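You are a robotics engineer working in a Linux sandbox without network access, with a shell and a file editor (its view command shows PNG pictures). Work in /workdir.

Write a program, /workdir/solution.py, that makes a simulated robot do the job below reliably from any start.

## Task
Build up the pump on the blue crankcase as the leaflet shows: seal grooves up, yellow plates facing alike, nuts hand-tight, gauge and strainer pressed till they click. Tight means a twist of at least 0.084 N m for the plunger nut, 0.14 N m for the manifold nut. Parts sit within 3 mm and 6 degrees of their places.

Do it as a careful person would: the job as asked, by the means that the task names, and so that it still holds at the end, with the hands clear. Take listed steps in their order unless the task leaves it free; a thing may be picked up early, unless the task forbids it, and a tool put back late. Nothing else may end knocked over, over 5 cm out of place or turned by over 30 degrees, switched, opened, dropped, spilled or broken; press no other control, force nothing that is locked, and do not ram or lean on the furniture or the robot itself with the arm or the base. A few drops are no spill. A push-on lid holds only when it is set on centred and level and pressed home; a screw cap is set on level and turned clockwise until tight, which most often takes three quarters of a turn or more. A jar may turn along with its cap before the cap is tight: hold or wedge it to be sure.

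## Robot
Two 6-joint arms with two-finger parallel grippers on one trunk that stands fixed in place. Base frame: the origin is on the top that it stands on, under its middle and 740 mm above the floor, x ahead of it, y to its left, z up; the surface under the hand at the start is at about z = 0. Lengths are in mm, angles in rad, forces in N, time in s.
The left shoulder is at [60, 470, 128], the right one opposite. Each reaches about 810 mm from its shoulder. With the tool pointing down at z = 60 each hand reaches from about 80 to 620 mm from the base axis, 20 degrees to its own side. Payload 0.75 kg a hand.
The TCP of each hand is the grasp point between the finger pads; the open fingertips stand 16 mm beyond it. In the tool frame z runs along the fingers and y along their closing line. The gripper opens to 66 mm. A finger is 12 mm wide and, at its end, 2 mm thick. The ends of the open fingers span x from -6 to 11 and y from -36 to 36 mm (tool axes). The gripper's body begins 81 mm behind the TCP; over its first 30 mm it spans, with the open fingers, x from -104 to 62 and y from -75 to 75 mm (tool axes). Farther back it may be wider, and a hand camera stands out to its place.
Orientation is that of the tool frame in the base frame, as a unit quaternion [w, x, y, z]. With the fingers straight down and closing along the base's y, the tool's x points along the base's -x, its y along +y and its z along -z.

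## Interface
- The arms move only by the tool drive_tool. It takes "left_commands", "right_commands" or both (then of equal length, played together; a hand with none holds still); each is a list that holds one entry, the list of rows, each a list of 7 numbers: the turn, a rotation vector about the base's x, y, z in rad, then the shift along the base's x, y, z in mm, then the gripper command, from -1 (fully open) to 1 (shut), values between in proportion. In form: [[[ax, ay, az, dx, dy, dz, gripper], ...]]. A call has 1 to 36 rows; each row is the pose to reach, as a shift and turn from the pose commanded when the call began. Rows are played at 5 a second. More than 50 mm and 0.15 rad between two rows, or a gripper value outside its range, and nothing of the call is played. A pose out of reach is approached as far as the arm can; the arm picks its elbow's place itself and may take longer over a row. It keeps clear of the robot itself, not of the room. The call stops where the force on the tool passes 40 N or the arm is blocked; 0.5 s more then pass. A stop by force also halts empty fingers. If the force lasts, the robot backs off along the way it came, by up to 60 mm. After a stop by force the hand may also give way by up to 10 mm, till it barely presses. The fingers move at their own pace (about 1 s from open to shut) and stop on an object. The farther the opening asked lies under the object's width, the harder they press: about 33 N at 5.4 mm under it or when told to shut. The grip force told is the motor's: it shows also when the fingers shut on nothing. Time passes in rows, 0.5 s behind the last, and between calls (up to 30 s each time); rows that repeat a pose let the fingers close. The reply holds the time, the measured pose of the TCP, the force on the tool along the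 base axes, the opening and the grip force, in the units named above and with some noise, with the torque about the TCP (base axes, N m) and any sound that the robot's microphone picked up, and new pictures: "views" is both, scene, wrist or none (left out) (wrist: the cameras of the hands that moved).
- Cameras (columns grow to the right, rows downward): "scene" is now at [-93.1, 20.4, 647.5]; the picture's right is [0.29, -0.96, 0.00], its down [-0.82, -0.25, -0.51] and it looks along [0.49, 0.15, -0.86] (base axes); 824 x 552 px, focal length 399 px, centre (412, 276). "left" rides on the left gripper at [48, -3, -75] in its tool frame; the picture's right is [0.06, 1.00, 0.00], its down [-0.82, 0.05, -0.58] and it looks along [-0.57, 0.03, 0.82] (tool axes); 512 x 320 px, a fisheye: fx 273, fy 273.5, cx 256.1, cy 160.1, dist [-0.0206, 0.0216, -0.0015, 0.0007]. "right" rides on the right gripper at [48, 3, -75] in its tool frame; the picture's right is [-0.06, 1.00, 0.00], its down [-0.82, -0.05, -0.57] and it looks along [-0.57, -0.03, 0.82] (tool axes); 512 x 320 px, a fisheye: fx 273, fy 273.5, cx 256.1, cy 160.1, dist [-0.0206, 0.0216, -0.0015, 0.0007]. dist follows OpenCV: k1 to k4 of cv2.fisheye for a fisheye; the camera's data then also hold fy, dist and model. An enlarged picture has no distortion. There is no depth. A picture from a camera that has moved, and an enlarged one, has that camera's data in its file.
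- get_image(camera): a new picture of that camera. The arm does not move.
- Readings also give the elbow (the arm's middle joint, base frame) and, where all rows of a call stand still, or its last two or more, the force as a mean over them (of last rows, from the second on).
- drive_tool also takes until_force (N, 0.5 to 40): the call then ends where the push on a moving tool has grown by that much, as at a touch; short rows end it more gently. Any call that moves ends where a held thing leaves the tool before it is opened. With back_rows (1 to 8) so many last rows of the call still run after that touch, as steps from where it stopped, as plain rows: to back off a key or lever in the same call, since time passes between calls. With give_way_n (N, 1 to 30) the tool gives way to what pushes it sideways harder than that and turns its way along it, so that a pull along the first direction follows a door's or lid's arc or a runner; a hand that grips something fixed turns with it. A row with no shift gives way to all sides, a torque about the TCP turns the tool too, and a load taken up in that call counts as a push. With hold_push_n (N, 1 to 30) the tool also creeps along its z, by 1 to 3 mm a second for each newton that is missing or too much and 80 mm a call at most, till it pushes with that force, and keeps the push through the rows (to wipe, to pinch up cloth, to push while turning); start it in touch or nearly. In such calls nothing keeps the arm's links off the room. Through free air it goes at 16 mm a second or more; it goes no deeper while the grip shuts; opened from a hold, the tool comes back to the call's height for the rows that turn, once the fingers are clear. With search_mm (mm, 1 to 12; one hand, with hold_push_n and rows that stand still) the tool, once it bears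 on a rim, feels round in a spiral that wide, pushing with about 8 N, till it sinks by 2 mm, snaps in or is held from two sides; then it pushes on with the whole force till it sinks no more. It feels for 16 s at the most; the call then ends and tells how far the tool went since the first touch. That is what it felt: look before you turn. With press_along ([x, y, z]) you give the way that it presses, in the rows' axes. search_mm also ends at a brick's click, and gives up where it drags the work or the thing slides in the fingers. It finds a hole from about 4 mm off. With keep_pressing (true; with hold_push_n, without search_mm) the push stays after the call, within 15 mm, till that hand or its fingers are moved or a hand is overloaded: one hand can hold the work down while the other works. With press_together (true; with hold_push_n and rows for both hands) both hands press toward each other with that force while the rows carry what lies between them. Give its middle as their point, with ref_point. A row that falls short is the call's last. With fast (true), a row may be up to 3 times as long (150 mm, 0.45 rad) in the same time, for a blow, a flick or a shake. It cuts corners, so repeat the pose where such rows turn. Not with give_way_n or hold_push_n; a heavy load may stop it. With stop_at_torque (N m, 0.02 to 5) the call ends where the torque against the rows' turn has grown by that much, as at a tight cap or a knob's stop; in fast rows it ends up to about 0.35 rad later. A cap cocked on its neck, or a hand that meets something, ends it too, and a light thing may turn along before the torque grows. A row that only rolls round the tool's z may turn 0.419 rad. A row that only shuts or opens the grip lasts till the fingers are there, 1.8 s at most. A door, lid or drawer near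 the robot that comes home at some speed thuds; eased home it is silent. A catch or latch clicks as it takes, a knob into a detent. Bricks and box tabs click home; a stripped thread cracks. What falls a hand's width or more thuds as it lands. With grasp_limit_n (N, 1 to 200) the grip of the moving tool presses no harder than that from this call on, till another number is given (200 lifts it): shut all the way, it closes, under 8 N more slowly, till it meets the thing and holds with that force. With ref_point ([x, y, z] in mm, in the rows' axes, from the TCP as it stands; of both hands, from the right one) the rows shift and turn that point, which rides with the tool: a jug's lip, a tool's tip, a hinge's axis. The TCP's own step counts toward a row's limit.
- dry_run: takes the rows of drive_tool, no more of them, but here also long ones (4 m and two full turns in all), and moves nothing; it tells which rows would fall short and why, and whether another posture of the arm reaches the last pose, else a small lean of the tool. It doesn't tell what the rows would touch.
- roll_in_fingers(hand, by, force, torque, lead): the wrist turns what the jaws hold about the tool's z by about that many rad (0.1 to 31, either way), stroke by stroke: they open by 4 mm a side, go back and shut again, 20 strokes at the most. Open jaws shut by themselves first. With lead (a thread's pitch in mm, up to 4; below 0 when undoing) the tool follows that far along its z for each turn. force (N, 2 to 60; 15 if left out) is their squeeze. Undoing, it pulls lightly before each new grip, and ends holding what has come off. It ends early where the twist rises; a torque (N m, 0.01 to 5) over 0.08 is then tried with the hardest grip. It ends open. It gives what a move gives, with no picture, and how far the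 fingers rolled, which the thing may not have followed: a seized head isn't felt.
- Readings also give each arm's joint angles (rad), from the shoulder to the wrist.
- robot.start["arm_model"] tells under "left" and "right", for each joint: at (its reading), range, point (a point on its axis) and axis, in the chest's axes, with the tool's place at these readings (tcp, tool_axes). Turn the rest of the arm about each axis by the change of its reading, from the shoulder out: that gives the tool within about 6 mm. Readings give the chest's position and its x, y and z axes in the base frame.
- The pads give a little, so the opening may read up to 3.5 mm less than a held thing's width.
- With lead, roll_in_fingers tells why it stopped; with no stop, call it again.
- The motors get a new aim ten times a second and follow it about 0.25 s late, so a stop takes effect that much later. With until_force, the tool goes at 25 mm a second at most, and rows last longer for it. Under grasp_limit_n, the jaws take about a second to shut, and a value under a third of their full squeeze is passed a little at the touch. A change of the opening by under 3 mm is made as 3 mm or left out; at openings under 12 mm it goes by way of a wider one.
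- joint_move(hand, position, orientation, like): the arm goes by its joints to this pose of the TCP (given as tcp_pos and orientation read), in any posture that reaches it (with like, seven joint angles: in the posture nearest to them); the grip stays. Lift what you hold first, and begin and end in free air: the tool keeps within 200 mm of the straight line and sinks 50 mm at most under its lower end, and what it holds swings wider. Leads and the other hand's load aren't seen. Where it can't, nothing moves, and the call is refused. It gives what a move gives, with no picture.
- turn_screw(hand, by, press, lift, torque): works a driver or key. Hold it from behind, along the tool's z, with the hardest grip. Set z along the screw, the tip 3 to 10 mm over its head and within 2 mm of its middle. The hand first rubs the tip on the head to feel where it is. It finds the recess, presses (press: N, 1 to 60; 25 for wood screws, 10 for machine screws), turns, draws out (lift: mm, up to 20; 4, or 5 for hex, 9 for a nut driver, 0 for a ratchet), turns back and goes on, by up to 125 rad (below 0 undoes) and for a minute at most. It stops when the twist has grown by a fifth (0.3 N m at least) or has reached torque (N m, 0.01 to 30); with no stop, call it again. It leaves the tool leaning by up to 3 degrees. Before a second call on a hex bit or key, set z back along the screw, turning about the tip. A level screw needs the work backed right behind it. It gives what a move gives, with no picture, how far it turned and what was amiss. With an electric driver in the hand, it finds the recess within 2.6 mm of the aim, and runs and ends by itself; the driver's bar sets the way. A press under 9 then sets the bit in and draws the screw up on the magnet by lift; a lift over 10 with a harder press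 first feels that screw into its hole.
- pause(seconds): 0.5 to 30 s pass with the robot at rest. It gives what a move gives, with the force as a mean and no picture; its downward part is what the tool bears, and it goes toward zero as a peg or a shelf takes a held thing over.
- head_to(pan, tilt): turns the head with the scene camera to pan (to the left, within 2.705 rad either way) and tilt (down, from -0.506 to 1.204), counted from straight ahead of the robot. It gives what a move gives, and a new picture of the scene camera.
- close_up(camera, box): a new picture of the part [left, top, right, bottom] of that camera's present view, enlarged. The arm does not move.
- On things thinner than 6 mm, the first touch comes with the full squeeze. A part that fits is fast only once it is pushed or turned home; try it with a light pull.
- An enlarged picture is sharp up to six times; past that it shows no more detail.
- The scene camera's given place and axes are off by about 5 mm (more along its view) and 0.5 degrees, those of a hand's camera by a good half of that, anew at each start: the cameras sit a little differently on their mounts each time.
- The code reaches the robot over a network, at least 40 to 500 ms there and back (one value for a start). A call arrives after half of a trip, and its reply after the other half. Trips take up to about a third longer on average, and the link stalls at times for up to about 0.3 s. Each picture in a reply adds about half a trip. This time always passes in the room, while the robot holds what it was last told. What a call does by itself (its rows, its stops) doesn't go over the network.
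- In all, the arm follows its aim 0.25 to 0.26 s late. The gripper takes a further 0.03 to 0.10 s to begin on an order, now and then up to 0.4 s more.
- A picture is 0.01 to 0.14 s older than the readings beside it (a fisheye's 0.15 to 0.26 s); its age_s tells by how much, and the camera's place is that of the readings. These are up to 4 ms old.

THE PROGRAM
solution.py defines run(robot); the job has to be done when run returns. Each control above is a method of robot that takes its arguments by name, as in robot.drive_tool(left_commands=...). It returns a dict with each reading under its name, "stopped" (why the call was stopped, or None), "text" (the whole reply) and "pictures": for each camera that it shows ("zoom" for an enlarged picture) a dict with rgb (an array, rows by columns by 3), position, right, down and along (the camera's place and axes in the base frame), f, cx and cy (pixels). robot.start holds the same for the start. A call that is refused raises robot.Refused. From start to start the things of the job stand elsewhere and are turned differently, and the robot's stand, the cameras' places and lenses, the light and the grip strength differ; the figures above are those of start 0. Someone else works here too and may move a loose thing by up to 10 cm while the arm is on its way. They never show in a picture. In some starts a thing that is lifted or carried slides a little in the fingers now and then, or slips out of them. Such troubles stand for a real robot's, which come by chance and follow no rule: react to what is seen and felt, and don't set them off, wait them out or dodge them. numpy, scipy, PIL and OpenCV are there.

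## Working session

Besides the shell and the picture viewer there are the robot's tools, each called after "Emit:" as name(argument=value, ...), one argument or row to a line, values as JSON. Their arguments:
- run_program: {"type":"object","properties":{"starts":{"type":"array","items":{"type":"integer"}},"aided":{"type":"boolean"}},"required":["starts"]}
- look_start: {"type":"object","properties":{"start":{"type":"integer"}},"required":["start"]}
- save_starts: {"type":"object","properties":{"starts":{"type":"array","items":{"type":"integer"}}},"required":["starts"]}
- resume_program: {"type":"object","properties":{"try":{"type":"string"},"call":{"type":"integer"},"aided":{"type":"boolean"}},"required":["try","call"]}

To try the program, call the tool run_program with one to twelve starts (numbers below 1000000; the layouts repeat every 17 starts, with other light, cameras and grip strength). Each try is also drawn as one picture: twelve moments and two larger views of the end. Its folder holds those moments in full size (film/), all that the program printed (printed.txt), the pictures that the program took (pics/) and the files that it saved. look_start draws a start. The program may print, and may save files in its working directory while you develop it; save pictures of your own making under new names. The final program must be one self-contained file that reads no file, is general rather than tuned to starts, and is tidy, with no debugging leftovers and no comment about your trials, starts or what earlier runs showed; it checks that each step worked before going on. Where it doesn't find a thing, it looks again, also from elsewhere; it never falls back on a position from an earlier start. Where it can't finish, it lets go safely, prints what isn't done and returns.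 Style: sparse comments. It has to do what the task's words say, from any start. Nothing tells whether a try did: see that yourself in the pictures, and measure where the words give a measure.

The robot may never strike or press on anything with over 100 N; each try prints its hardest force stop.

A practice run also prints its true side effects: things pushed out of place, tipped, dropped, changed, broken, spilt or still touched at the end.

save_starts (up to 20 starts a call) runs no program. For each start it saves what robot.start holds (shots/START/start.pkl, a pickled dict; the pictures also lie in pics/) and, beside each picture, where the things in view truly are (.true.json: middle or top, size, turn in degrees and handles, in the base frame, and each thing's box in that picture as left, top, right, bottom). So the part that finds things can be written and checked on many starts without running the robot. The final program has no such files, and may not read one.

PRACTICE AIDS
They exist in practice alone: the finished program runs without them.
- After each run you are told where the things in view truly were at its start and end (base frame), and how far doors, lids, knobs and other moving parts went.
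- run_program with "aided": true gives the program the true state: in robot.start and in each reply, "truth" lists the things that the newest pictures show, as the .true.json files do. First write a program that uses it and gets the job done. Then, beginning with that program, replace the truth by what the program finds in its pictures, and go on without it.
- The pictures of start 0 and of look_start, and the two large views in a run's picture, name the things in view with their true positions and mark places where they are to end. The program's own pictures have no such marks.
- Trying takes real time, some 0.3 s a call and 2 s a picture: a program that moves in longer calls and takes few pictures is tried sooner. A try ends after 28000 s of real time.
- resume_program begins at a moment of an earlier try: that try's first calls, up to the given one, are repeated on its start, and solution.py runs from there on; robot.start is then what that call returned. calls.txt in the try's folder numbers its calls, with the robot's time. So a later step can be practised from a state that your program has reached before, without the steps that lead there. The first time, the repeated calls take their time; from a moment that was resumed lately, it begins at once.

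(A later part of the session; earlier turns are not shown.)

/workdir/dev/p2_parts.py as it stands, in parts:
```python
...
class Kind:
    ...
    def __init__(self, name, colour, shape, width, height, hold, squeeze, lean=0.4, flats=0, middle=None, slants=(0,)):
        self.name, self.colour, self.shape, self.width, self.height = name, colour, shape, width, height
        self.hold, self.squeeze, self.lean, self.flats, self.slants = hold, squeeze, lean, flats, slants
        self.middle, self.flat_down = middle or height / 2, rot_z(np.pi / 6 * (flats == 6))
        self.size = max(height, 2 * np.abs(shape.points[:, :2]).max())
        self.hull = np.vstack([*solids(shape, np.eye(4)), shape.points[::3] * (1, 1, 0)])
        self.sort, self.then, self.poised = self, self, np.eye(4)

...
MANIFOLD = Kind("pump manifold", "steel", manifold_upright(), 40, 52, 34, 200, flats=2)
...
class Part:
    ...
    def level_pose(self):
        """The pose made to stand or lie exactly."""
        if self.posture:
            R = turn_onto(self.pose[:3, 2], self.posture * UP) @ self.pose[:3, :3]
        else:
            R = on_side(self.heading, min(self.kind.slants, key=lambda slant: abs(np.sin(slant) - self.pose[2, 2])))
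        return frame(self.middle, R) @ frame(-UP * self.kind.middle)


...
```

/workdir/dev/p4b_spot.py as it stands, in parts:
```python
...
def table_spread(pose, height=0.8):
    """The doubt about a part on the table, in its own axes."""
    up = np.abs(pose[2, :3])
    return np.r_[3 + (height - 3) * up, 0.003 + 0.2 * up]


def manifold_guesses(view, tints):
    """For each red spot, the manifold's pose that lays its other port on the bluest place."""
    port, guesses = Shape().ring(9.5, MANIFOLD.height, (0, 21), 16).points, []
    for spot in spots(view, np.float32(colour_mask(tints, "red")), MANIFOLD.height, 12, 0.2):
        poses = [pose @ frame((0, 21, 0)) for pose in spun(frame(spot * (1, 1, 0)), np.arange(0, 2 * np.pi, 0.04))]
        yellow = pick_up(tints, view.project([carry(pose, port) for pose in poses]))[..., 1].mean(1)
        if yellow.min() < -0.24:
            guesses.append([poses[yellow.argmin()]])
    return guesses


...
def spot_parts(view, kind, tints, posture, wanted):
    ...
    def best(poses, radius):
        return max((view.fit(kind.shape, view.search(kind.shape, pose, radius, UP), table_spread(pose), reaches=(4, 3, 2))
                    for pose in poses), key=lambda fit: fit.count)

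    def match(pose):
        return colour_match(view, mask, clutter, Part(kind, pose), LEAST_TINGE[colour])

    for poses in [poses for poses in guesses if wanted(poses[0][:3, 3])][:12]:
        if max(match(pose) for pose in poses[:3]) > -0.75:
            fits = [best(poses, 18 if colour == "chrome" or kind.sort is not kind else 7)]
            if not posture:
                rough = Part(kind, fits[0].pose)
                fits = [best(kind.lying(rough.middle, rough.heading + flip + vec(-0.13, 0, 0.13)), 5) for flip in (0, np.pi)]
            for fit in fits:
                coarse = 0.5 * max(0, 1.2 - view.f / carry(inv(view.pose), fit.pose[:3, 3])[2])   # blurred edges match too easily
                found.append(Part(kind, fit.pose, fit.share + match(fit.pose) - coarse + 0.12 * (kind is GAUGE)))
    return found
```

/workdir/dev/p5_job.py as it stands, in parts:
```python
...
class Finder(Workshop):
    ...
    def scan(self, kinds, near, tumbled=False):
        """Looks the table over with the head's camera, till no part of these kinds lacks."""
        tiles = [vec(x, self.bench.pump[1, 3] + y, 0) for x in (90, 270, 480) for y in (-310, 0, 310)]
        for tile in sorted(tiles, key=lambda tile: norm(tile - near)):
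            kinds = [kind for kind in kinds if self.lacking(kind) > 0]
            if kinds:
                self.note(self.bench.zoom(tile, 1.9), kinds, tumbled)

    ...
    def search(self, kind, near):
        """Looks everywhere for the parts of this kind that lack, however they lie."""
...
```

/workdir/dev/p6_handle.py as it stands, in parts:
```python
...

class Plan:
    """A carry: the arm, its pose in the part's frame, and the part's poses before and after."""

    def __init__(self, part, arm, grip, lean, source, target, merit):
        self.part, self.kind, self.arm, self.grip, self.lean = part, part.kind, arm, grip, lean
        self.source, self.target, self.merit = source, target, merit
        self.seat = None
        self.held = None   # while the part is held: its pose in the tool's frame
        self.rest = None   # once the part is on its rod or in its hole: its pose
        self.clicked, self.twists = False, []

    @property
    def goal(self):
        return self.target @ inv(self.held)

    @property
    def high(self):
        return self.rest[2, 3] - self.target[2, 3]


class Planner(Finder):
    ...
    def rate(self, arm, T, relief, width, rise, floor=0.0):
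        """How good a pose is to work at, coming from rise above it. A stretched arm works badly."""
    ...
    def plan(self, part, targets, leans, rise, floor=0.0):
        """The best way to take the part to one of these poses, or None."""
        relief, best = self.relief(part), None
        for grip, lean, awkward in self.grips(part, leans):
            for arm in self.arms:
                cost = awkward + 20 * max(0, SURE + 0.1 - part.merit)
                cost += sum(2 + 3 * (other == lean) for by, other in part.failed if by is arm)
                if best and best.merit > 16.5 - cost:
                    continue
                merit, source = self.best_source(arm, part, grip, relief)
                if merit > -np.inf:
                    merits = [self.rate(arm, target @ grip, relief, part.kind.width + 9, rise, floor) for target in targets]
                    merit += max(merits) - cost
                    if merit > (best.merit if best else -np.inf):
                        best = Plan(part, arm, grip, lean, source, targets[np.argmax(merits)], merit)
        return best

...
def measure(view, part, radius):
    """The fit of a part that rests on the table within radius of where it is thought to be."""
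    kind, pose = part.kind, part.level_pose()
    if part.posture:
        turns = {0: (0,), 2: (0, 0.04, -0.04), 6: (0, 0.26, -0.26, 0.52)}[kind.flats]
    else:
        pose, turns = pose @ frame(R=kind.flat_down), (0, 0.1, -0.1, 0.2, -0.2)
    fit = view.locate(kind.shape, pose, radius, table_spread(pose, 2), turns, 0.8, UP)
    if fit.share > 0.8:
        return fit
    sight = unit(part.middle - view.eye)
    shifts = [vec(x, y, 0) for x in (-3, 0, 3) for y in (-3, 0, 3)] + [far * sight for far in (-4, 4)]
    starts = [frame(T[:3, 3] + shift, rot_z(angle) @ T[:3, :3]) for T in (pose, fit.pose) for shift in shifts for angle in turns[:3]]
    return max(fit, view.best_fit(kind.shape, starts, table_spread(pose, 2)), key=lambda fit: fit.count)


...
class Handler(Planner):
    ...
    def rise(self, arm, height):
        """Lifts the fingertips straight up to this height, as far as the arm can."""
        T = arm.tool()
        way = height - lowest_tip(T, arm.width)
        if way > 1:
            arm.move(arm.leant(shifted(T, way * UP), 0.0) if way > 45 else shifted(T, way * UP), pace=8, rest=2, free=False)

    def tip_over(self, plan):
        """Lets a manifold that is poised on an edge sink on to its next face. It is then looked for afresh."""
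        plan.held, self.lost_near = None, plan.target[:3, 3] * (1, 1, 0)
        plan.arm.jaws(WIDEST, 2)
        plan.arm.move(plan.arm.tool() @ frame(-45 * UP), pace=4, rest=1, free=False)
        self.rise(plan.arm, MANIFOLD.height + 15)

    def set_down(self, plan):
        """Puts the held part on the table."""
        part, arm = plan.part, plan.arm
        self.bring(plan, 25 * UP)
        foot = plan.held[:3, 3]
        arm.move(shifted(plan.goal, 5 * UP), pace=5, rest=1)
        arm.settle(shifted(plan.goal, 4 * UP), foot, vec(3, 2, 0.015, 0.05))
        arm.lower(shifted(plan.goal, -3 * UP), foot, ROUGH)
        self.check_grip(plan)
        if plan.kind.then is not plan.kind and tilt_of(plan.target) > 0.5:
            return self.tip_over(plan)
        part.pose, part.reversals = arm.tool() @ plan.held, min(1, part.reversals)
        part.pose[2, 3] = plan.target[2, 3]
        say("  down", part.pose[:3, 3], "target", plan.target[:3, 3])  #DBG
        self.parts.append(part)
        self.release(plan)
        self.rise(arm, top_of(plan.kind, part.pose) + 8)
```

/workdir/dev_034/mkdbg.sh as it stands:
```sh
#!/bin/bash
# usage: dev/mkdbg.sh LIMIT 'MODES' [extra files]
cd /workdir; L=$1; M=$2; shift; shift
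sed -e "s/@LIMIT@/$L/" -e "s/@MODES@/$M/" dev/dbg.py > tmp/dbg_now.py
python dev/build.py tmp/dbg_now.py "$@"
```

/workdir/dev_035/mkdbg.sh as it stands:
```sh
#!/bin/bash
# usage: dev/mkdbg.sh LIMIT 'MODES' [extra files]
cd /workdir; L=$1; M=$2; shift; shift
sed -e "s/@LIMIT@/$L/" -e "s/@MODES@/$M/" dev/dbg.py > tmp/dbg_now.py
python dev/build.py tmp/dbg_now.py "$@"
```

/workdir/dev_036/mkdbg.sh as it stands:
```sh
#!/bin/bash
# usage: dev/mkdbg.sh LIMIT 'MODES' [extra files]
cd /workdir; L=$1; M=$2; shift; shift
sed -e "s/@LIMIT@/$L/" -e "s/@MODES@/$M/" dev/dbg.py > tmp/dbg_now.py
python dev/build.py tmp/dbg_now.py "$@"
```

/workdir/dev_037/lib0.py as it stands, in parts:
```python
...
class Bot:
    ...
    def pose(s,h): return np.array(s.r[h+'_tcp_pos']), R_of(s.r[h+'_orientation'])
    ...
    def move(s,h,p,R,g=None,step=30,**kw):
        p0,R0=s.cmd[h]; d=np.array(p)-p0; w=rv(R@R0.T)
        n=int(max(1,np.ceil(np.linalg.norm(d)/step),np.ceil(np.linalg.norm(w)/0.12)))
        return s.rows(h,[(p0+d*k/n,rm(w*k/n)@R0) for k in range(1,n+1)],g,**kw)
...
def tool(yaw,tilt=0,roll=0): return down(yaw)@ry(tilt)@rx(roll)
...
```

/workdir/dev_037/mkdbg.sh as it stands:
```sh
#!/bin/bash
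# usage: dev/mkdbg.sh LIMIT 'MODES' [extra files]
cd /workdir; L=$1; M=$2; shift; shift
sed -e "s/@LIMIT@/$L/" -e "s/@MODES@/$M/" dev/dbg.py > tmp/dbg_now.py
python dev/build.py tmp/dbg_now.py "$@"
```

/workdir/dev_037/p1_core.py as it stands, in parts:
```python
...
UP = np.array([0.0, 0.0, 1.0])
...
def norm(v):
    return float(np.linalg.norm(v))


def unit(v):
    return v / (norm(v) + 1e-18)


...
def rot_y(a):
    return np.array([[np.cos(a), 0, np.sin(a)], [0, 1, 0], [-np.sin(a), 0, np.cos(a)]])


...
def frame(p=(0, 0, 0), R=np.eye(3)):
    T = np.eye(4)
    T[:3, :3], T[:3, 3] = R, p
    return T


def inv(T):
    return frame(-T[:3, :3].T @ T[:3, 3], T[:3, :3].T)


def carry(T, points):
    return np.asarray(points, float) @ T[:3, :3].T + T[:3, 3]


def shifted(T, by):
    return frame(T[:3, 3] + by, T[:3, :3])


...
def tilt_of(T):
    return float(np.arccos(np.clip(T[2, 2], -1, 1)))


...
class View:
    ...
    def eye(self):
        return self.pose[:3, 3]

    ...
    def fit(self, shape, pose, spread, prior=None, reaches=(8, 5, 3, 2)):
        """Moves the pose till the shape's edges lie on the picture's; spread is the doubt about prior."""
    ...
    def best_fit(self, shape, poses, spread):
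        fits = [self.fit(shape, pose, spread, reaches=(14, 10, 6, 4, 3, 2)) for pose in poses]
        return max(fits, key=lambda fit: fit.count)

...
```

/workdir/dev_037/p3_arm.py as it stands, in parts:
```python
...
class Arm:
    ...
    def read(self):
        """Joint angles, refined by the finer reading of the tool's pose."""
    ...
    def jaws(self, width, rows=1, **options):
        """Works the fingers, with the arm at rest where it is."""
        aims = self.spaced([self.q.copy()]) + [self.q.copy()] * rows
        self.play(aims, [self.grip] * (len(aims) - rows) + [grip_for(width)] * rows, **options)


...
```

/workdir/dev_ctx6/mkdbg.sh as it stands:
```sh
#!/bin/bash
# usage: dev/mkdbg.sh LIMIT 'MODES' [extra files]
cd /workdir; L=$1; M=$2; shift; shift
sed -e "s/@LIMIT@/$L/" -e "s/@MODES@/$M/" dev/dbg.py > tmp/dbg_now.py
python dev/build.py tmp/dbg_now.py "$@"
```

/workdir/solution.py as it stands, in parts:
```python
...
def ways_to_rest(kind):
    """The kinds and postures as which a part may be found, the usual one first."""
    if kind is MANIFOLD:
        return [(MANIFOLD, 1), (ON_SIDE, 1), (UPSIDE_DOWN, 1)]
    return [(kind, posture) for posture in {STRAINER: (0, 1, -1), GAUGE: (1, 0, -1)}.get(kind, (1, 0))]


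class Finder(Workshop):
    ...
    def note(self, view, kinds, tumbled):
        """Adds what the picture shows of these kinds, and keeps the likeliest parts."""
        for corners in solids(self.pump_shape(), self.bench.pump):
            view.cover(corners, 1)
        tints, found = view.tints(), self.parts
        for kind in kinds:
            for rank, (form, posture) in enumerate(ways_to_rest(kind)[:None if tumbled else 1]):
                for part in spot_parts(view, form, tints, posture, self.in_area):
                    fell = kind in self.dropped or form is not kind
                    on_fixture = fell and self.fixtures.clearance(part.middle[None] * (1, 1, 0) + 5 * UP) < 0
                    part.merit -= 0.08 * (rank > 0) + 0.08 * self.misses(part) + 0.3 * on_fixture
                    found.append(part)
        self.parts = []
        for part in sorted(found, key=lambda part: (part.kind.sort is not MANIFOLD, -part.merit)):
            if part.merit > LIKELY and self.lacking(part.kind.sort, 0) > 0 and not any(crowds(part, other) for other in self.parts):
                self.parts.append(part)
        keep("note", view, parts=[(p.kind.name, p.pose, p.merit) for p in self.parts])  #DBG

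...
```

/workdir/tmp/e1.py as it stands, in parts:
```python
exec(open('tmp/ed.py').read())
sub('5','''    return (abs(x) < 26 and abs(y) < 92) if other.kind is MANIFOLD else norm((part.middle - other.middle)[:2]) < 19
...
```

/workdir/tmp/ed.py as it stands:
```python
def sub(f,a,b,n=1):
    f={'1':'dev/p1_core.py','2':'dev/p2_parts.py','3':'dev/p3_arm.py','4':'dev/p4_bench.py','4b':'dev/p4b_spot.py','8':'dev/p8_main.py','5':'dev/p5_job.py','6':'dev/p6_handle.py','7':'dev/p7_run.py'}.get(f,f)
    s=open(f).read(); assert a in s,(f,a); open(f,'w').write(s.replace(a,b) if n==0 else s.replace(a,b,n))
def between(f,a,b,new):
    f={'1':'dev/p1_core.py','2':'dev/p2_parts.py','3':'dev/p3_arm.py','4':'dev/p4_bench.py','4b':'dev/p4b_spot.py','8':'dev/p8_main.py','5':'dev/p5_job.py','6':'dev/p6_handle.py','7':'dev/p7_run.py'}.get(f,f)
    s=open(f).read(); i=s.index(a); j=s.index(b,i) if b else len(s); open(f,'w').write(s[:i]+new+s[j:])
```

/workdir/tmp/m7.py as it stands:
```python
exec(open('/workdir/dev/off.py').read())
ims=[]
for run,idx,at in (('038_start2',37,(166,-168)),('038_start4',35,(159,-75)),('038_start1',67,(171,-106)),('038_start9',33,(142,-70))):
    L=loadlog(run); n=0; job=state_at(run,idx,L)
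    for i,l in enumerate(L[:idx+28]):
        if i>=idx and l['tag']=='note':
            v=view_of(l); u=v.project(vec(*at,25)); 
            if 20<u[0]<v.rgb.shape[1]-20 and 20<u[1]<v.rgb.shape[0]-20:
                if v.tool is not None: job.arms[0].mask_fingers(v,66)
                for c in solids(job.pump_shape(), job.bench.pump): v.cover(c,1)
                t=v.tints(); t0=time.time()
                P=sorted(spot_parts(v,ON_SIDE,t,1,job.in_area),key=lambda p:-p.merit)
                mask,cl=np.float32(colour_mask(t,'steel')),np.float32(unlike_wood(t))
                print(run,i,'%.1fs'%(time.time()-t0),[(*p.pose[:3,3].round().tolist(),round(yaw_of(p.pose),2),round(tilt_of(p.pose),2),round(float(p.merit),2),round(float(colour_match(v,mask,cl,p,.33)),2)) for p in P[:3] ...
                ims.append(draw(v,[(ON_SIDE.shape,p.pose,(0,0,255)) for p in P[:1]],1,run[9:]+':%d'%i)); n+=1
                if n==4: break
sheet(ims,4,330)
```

View /workdir/tmp/o.png

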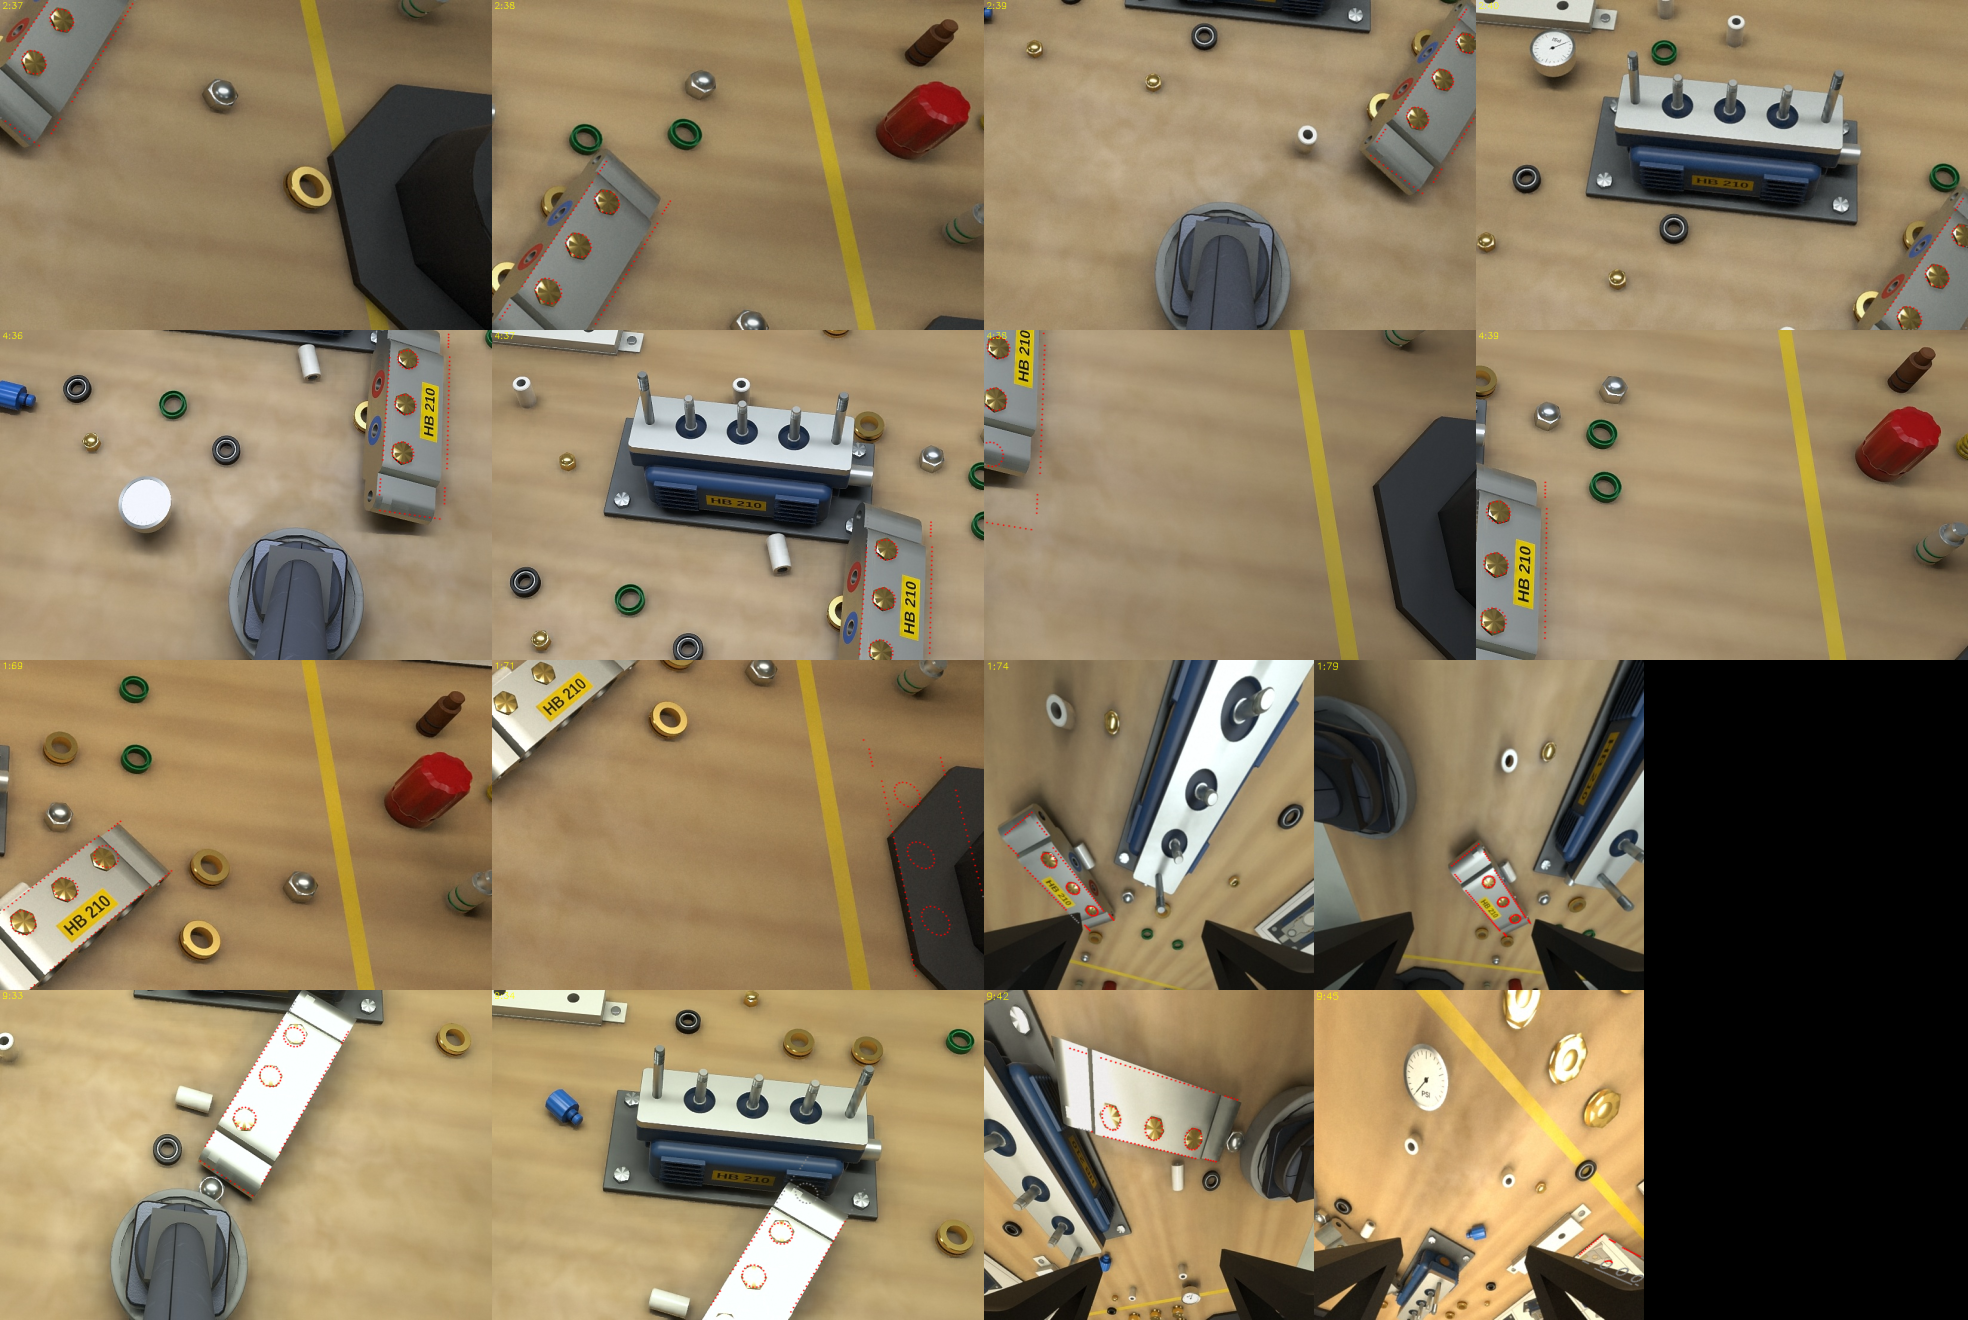

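```bash
cd /workdir; cat > tmp/e2.py <<'EOF'
exec(open('tmp/ed.py').read())
sub('4b','''def manifold_guesses(view, tints):''','''def propped(view, kind, fit):
    """The fit, or a tilted one that matches clearly better: a manifold that fell may rest on something."""
    if kind.sort is not MANIFOLD or not 0.3 < fit.share < 0.8:
        return fit
    top, sight = frame(kind.height * UP), view.eye - fit.pose[:3, 3]
    poses = [fit.pose @ top @ frame(R=rot_y(roll)) @ inv(top) for roll in np.arange(-0.45, 0.5, 0.15)]
    poses = [view.search(kind.shape, shifted(T, -sight / sight[2] * carry(T, kind.hull)[:, 2].min()), 8, UP) for T in poses]
    tilted = view.best_fit(kind.shape, poses, (3, 3, 3, 0.04, 0.06, 0.05))
    return tilted if tilted.count > 1.2 * fit.count and tilted.share > 0.6 else fit


def manifold_guesses(view, tints):''')
sub('4b','''            fits = [best(poses, 18 if colour == "chrome" or kind.sort is not kind else 7)]''','''            fits = [propped(view, kind, best(poses, 18 if colour == "chrome" or kind.sort is not kind else 7))]''')
sub('6','''    return max(fit, view.best_fit(kind.shape, starts, table_spread(pose, 2)), key=lambda fit: fit.count)''','''    return propped(view, kind, max(fit, view.best_fit(kind.shape, starts, table_spread(pose, 2)), key=lambda fit: fit.count))''')
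sub('2','''        """The pose made to stand or lie exactly."""
''','''        """The pose made to stand or lie exactly, unless it is that of a propped manifold."""
        if self.kind.sort is MANIFOLD and tilt_of(self.pose) > 0.08:
            return self.pose
''')
sub('2','''        self.sort, self.then, self.poised = self, self, np.eye(4)''','''        self.sort, self.then, self.poised = self, self, np.eye(4)''')
between('6','''        """Lets a manifold that is poised''','''    def set_down''','''        """Draws a manifold that is poised on an edge over on to its next face. It is then looked for afresh."""
        arm, plan.held, self.lost_near = plan.arm, None, plan.target[:3, 3] * (1, 1, 0)
        arm.jaws(plan.kind.width + 5, 2)
        arm.move(shifted(arm.tool(), way_over(plan.target)), pace=2.5, rest=1, free=False)
        self.rise(arm, MANIFOLD.height + 15)

''')
sub('6','''class Plan:''','''def way_over(poised):
    return 32 * unit(poised[:3, 2] * (1, 1, 0))


class Plan:''')
sub('6','''                    merit += max(merits) - cost
''','''                    if part.kind.then is not part.kind:
                        ends = [shifted(target @ grip, way_over(target)) for target in targets]
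                        merits = np.minimum(merits, [self.rate(arm, T, relief, part.kind.width + 9, rise) for T in ends])
                    merit += max(merits) - cost
''')
sub('5','''        for tile in sorted(tiles, key=lambda tile: norm(tile - near)):''','''        for tile in [near] * tumbled + sorted(tiles, key=lambda tile: norm(tile - near)):''')
EOF
python tmp/e2.py; OMP_NUM_THREADS=1 python tmp/m7.py
```

```text
038_start2 37 4.0s [(172.0, -162.0, 7.0, 1.03, 0.33, 0.61, -0.2), (172.0, -162.0, 7.0, 1.03, 0.33, 0.61, -0.2), (172.0, -162.0, 7.0, 1.03, 0.33, 0.6, -0.21)]
038_start2 38 2.6s [(171.0, -161.0, 8.0, 1.02, 0.34, 0.67, -0.14), (164.0, -173.0, -0.0, 0.63, 0.0, -0.04, -0.26), (213.0, -181.0, 0.0, 1.47, 0.0, -0.04, -0.27)]
038_start2 39 2.9s [(173.0, -163.0, 4.0, 1.02, 0.31, 0.67, -0.15), (129.0, -152.0, -0.0, 0.86, 0.0, 0.09, -0.14), (175.0, -165.0, -0.0, 1.31, 0.0, 0.06, -0.2)]
038_start2 40 4.6s [(168.0, -175.0, 0.0, 1.02, 0.0, 0.3, -0.51), (167.0, -175.0, 0.0, 1.02, 0.0, 0.29, -0.51), (168.0, -175.0, 0.0, 1.02, 0.0, 0.28, -0.51)]
038_start4 36 2.6s [(170.0, -64.0, 8.0, 1.55, 0.35, 0.73, -0.06), (173.0, -65.0, 0.0, 1.21, 0.0, 0.12, -0.23), (172.0, -67.0, -0.0, -1.4, 0.0, 0.04, -0.24)]
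038_start4 37 3.9s [(170.0, -64.0, 8.0, 1.55, 0.35, 0.6, -0.19), (170.0, -64.0, 8.0, 1.55, 0.35, 0.6, -0.19), (173.0, -66.0, 2.0, 1.55, 0.32, 0.6, -0.19)]
038_start4 38 2.6s [(130.0, -78.0, -0.0, 1.54, 0.0, 0.19, -0.13), (130.0, -78.0, -0.0, 1.54, 0.0, 0.19, -0.13), (124.0, -74.0, -0.0, 1.55, 0.0, 0.12, -0.16)]
038_start4 39 2.9s [(168.0, -62.0, 11.0, 1.55, 0.41, 0.54, -0.25), (168.0, -62.0, 12.0, 1.55, 0.41, 0.54, -0.25), (169.0, -62.0, 11.0, 1.55, 0.41, 0.53, -0.25)]
038_start1 69 2.4s [(173.0, -109.0, 3.0, 0.78, 0.06, 0.59, -0.24), (199.0, -136.0, 0.0, 0.36, 0.0, 0.07, -0.21), (216.0, -140.0, -0.0, 2.34, 0.0, 0.05, -0.18)]
038_start1 71 2.1s [(76.0, -377.0, -0.0, 1.56, 0.0, 0.02, -0.19), (98.0, -396.0, 0.0, 0.78, 0.0, -0.04, -0.25), (98.0, -396.0, 0.0, 0.78, 0.0, -0.04, -0.25)]
038_start1 74 3.9s [(170.0, -107.0, 9.0, 0.83, 0.05, 0.58, -0.1), (170.0, -107.0, 9.0, 0.82, 0.06, 0.58, -0.11), (516.0, -37.0, -0.0, 1.48, 0.0, -0.06, -0.23)]
038_start1 79 3.7s [(168.0, -104.0, 9.0, 0.8, 0.07, 0.62, -0.09), (184.0, -98.0, 0.0, -2.08, 0.0, -0.06, -0.3), (2.0, -11.0, -0.0, 1.99, 0.0, -0.19, -0.37)]
038_start9 33 3.1s [(140.0, -70.0, 11.0, 1.1, 0.07, 0.81, -0.05), (142.0, -71.0, 8.0, 1.1, 0.05, 0.77, -0.06), (11.0, -35.0, 0.0, 3.14, 0.0, -0.1, -0.28)]
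038_start9 34 4.4s [(180.0, -86.0, 10.0, 1.1, 0.09, 0.7, -0.22), (180.0, -86.0, 9.0, 1.1, 0.1, 0.69, -0.21), (141.0, -71.0, 9.0, 1.1, 0.06, 0.66, -0.23)]
038_start9 42 4.2s [(144.0, -68.0, 6.0, 1.11, 0.12, 0.61, -0.23), (144.0, -68.0, 6.0, 1.11, 0.12, 0.61, -0.24), (11.0, -6.0, 0.0, 0.14, 0.0, 0.03, -0.25)]
038_start9 45 4.3s [(552.0, 221.0, 1.0, -1.45, 0.03, 0.52, -0.21), (552.0, 220.0, 0.0, 1.68, 0.0, 0.17, -0.2), (465.0, 209.0, -0.0, 1.72, 0.0, -0.0, -0.22)]
```

View /workdir/tmp/o.png

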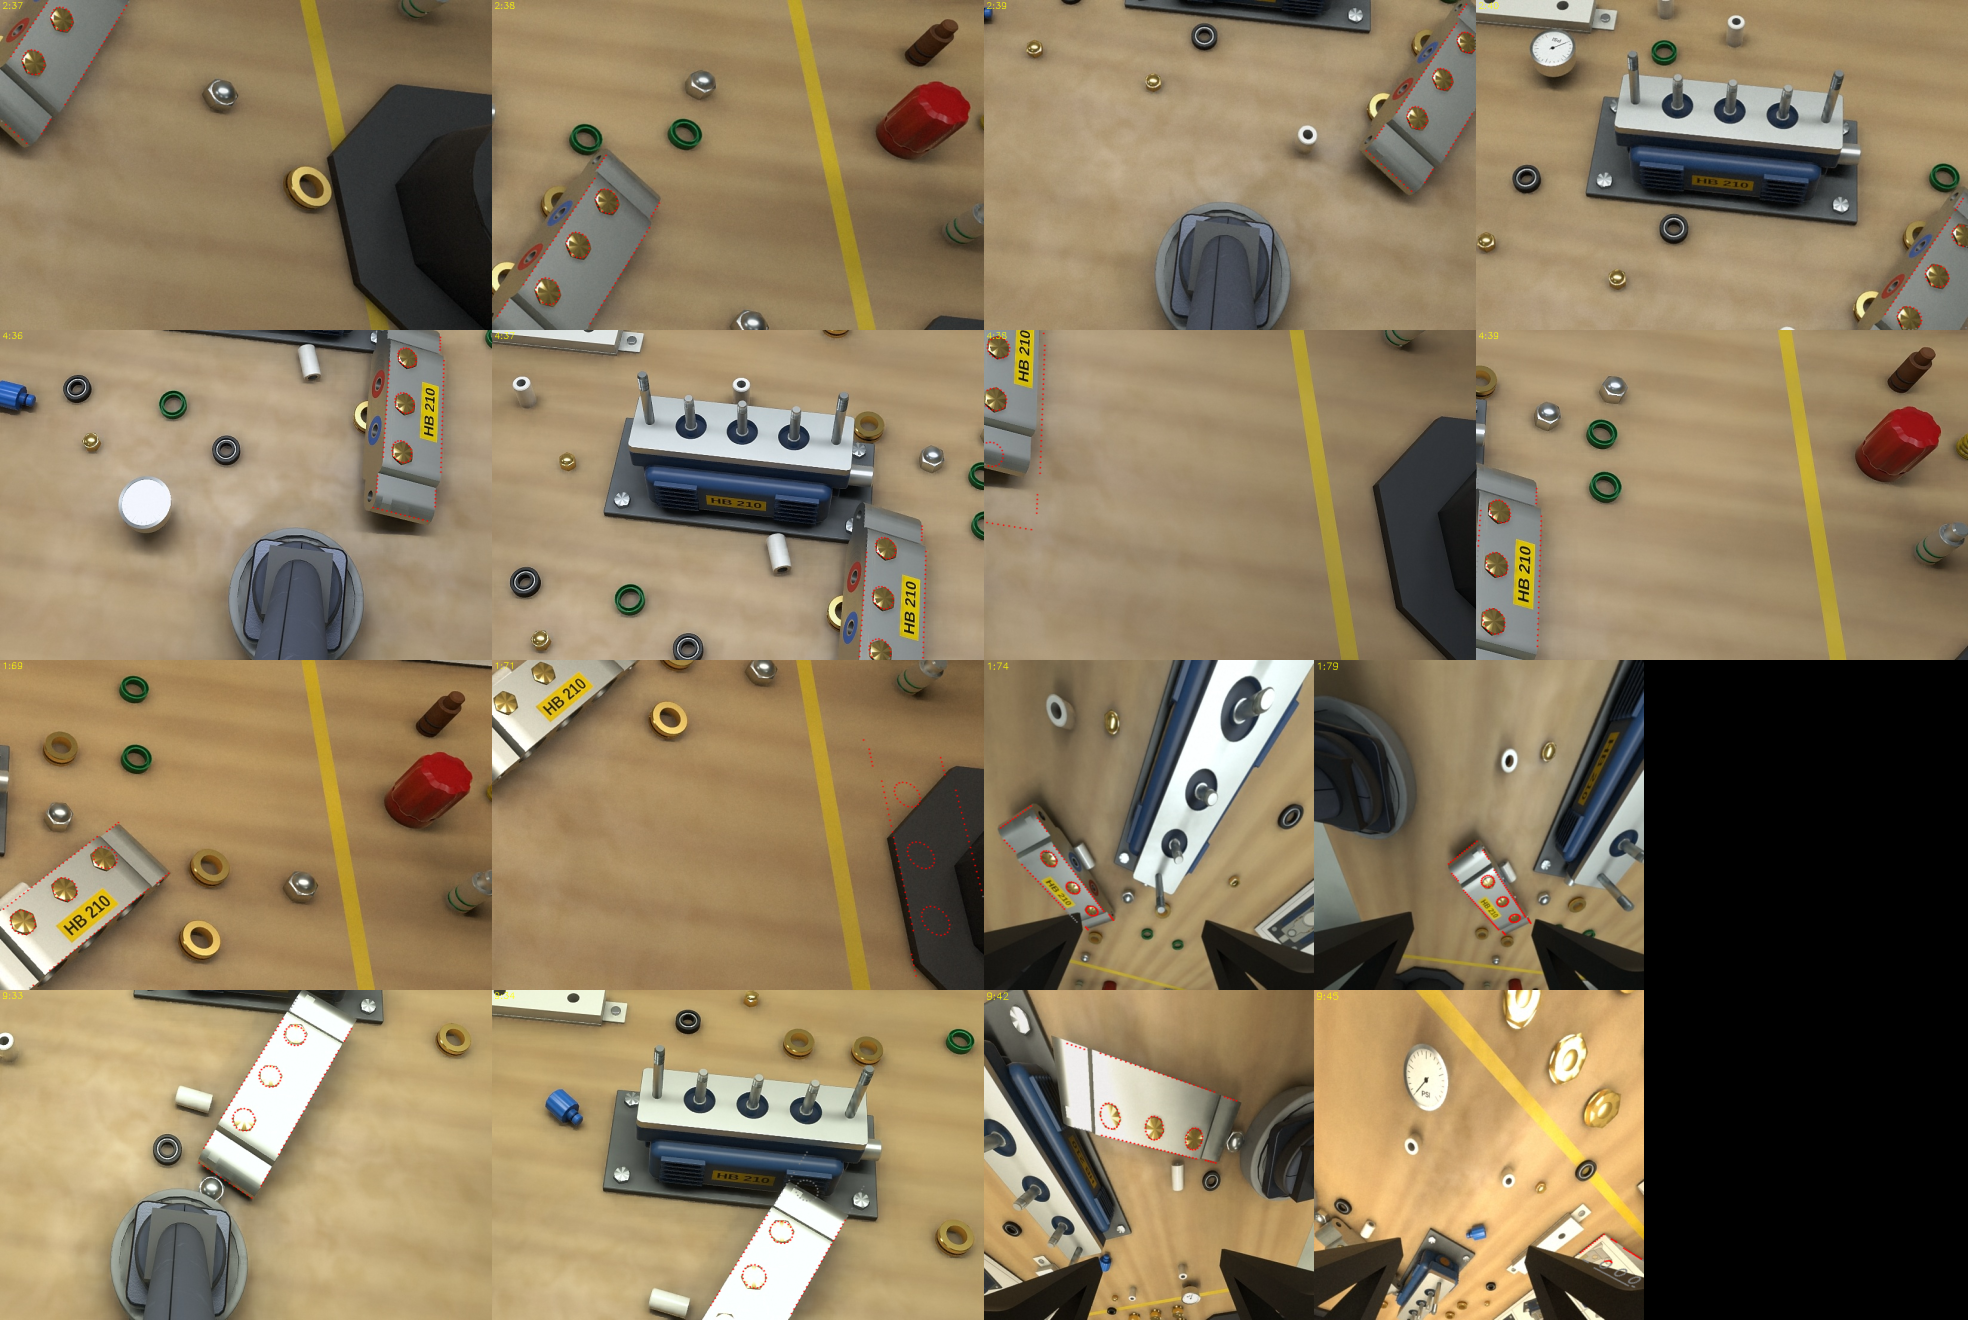

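```bash
cd /workdir; cat > tmp/e3.py <<'EOF'
exec(open('tmp/ed.py').read())
sub('5','''            for rank, (form, posture) in enumerate(ways_to_rest(kind)[:None if tumbled else 1]):
''','''            ways = ways_to_rest(kind)
            for form, posture in ways if tumbled else ways[:1]:
''')
sub('5','0.08 * (rank > 0)','0.08 * (posture != ways[0][1])')
EOF
python tmp/e3.py; dev/mkdbg.sh 700 '{}' dev/drop2.py; python -m py_compile solution.py
```

```text
2362 lines
```

Emit:
run_program(
  starts=[2,4,7,9],
)

```text
start 2: the program ran to its end; ended at 594 s after 246 calls; force stops 0; side effects: none; picture: runs/039_start2/film.png
truly, at the start (base frame, mm): oil seal middle [203.0, 36.0, 4.0], turned 7.0 degrees; ceramic plunger middle [114.0, -59.0, 15.0], turned 96.0 degrees; seal housing middle [151.0, -126.0, 6.0], turned -88.0 degrees; water seal middle [277.0, -189.0, 5.0], turned -149.0 degrees; oil seal middle [267.0, 273.0, 4.0], turned 65.0 degrees; ceramic plunger middle [433.0, 71.0, 15.0], turned 121.0 degrees; seal housing middle [217.0, -166.0, 6.0], turned 124.0 degrees; water seal middle [382.0, 66.0, 5.0], turned -155.0 degrees; oil seal middle [234.0, 168.0, 4.0], turned -17.0 degrees; ceramic plunger middle [407.0, 1.0, 15.0], turned -152.0 degrees; seal housing middle [78.0, -347.0, 6.0], turned -24.0 degrees; water seal middle [291.0, -268.0, 5.0], turned -123.0 degrees; pump manifold middle [432.0, -282.0, 26.0], turned -67.0 degrees; plunger nut middle [172.0, 189.0, 6.0], turned 160.0 degrees; plunger nut middle [475.0, 271.0, 6.0], turned -8.0 degrees; plunger nut middle [153.0, 77.0, 6.0], turned 161.0 degrees
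truly, at the end (base frame, mm): oil seal middle [203.0, 36.0, 4.0], turned 7.0 degrees; ceramic plunger middle [114.0, -59.0, 15.0], turned 96.0 degrees; seal housing middle [151.0, -126.0, 6.0], turned -88.0 degrees; water seal middle [277.0, -190.0, 5.0], turned -149.0 degrees; oil seal middle [267.0, 273.0, 4.0], turned 65.0 degrees; ceramic plunger middle [433.0, 71.0, 15.0], turned 121.0 degrees; seal housing middle [217.0, -166.0, 6.0], turned 124.0 degrees; water seal middle [382.0, 66.0, 5.0], turned -155.0 degrees; oil seal middle [234.0, 168.0, 4.0], turned -17.0 degrees; ceramic plunger middle [407.0, 1.0, 15.0], turned -152.0 degrees; seal housing middle [78.0, -347.0, 6.0], turned -24.0 degrees; water seal middle [291.0, -268.0, 5.0], turned -123.0 degrees; pump manifold middle [275.0, 0.0, 108.0], turned -90.0 degrees; plunger nut middle [172.0, 189.0, 6.0], turned 160.0 degrees; plunger nut middle [475.0, 271.0, 6.0], turned -8.0 degrees; plunger nut middle [153.0, 77.0, 6.0], turned 161.0 degrees
drop brought 1 75; side brought 2 254; drop placed 2 85;

start 4: the program ran to its end; ended at 707 s after 284 calls; force stops 0; side effects: none; picture: runs/039_start4/film.png
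truly, at the start (base frame, mm): oil seal middle [155.0, 216.0, 4.0], turned -134.0 degrees; ceramic plunger middle [335.0, 262.0, 15.0], turned -20.0 degrees; seal housing middle [160.0, -48.0, 6.0], turned -142.0 degrees; water seal middle [151.0, 127.0, 5.0], turned 16.0 degrees; oil seal middle [510.0, 350.0, 4.0], turned -73.0 degrees; ceramic plunger middle [177.0, 4.0, 15.0], turned 65.0 degrees; seal housing middle [462.0, -20.0, 6.0], turned -129.0 degrees; water seal middle [305.0, -162.0, 5.0], turned 149.0 degrees; oil seal middle [115.0, 73.0, 4.0], turned 92.0 degrees; ceramic plunger middle [359.0, 62.0, 15.0], turned -14.0 degrees; seal housing middle [343.0, -58.0, 6.0], turned -101.0 degrees; water seal middle [255.0, -163.0, 5.0], turned 152.0 degrees; pump manifold middle [370.0, -282.0, 26.0], turned 10.0 degrees; plunger nut middle [262.0, 354.0, 6.0], turned -46.0 degrees; plunger nut middle [108.0, 190.0, 6.0], turned 71.0 degrees; plunger nut middle [272.0, 208.0, 6.0], turned -76.0 degrees
truly, at the end (base frame, mm): oil seal middle [155.0, 216.0, 4.0], turned -134.0 degrees; ceramic plunger middle [335.0, 262.0, 15.0], turned -20.0 degrees; seal housing middle [58.0, -207.0, 6.0], turned 8.0 degrees; water seal middle [151.0, 127.0, 5.0], turned 16.0 degrees; oil seal middle [510.0, 350.0, 4.0], turned -73.0 degrees; ceramic plunger middle [28.0, -204.0, 8.0], turned -63.0 degrees; seal housing middle [462.0, -20.0, 6.0], turned -129.0 degrees; water seal middle [305.0, -162.0, 5.0], turned 149.0 degrees; oil seal middle [115.0, 73.0, 4.0], turned 91.0 degrees; ceramic plunger middle [359.0, 62.0, 15.0], turned -14.0 degrees; seal housing middle [343.0, -58.0, 6.0], turned -101.0 degrees; water seal middle [255.0, -163.0, 5.0], turned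 152.0 degrees; pump manifold middle [149.0, -60.0, 21.0], turned 180.0 degrees; plunger nut middle [262.0, 354.0, 6.0], turned -46.0 degrees; plunger nut middle [108.0, 190.0, 6.0], turned 71.0 degrees; plunger nut middle [272.0, 208.0, 6.0], turned -76.0 degrees
drop FAILED 9 570;

start 7: the program ran to its end; ended at 948 s after 315 calls; force stops 0; side effects: none; picture: runs/039_start7/film.png
truly, at the start (base frame, mm): oil seal middle [394.0, 169.0, 4.0], turned -178.0 degrees; ceramic plunger middle [477.0, 90.0, 15.0], turned -58.0 degrees; seal housing middle [205.0, -92.0, 6.0], turned -51.0 degrees; water seal middle [446.0, -49.0, 5.0], turned -154.0 degrees; oil seal middle [152.0, 194.0, 4.0], turned -29.0 degrees; ceramic plunger middle [156.0, 130.0, 15.0], turned -138.0 degrees; seal housing middle [160.0, 70.0, 6.0], turned -44.0 degrees; water seal middle [434.0, -127.0, 5.0], turned -11.0 degrees; oil seal middle [356.0, 281.0, 4.0], turned 31.0 degrees; ceramic plunger middle [480.0, 230.0, 15.0], turned 51.0 degrees; seal housing middle [149.0, -184.0, 6.0], turned -120.0 degrees; water seal middle [343.0, 73.0, 5.0], turned 99.0 degrees; pump manifold middle [291.0, -159.0, 26.0], turned -105.0 degrees; plunger nut middle [310.0, 277.0, 6.0], turned -152.0 degrees; plunger nut middle [411.0, 433.0, 6.0], turned 21.0 degrees; plunger nut middle [270.0, 284.0, 6.0], turned 1.0 degrees
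truly, at the end (base frame, mm): oil seal middle [394.0, 169.0, 4.0], turned -178.0 degrees; ceramic plunger middle [477.0, 90.0, 15.0], turned -58.0 degrees; seal housing middle [206.0, -91.0, 6.0], turned -51.0 degrees; water seal middle [446.0, -49.0, 5.0], turned -154.0 degrees; oil seal middle [152.0, 194.0, 4.0], turned -29.0 degrees; ceramic plunger middle [156.0, 130.0, 15.0], turned -138.0 degrees; seal housing middle [160.0, 70.0, 6.0], turned -44.0 degrees; water seal middle [434.0, -127.0, 5.0], turned -11.0 degrees; oil seal middle [356.0, 281.0, 4.0], turned 31.0 degrees; ceramic plunger middle [480.0, 230.0, 15.0], turned 51.0 degrees; seal housing middle [149.0, -184.0, 6.0], turned -120.0 degrees; water seal middle [343.0, 73.0, 5.0], turned 99.0 degrees; pump manifold middle [199.0, 86.0, 26.0], turned -89.0 degrees; plunger nut middle [310.0, 277.0, 6.0], turned -152.0 degrees; plunger nut middle [411.0, 433.0, 6.0], turned 21.0 degrees; plunger nut middle [270.0, 284.0, 6.0], turned 1.0 degrees
drop brought 2 197; down brought 3 464; OCK GUARD;

start 9: the program ran to its end; ended at 892 s after 330 calls; force stops 0; side effects: tp head is still touched; picture: runs/039_start9/film.png
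truly, at the start (base frame, mm): oil seal middle [412.0, 8.0, 4.0], turned -31.0 degrees; ceramic plunger middle [138.0, -41.0, 15.0], turned 97.0 degrees; seal housing middle [397.0, -98.0, 6.0], turned -57.0 degrees; water seal middle [395.0, -314.0, 5.0], turned -9.0 degrees; oil seal middle [364.0, 270.0, 4.0], turned 160.0 degrees; ceramic plunger middle [278.0, 206.0, 15.0], turned 86.0 degrees; seal housing middle [395.0, -161.0, 6.0], turned 129.0 degrees; water seal middle [3.0, -294.0, 5.0], turned 174.0 degrees; oil seal middle [88.0, 18.0, 4.0], turned 170.0 degrees; ceramic plunger middle [157.0, 168.0, 15.0], turned 122.0 degrees; seal housing middle [215.0, -226.0, 6.0], turned 175.0 degrees; water seal middle [419.0, -250.0, 5.0], turned 82.0 degrees; pump manifold middle [21.0, -182.0, 26.0], turned 52.0 degrees; plunger nut middle [179.0, -81.0, 6.0], turned 30.0 degrees; plunger nut middle [447.0, -52.0, 6.0], turned 23.0 degrees; plunger nut middle [331.0, 221.0, 6.0], turned 123.0 degrees
truly, at the end (base frame, mm): oil seal middle [412.0, 8.0, 4.0], turned -31.0 degrees; ceramic plunger middle [183.0, -2.0, 8.0], turned -163.0 degrees; seal housing middle [397.0, -98.0, 6.0], turned -57.0 degrees; water seal middle [395.0, -314.0, 5.0], turned -9.0 degrees; oil seal middle [364.0, 270.0, 4.0], turned 160.0 degrees; ceramic plunger middle [278.0, 206.0, 15.0], turned 86.0 degrees; seal housing middle [395.0, -161.0, 6.0], turned 129.0 degrees; water seal middle [3.0, -294.0, 5.0], turned 174.0 degrees; oil seal middle [88.0, 18.0, 4.0], turned 170.0 degrees; ceramic plunger middle [157.0, 168.0, 15.0], turned 122.0 degrees; seal housing middle [215.0, -226.0, 6.0], turned 175.0 degrees; water seal middle [419.0, -250.0, 5.0], turned 82.0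 degrees; pump manifold middle [140.0, -115.0, 26.0], turned 135.0 degrees; plunger nut middle [217.0, -51.0, 6.0], turned 19.0 degrees; plunger nut middle [447.0, -52.0, 6.0], turned 23.0 degrees; plunger nut middle [331.0, 221.0, 6.0], turned 123.0 degrees
drop brought 3 259; knock failed the right arm was stopped in row 1 (right hand): the held thing left the tool; the commanded pose is now the measured one; OCK GUARD;
```

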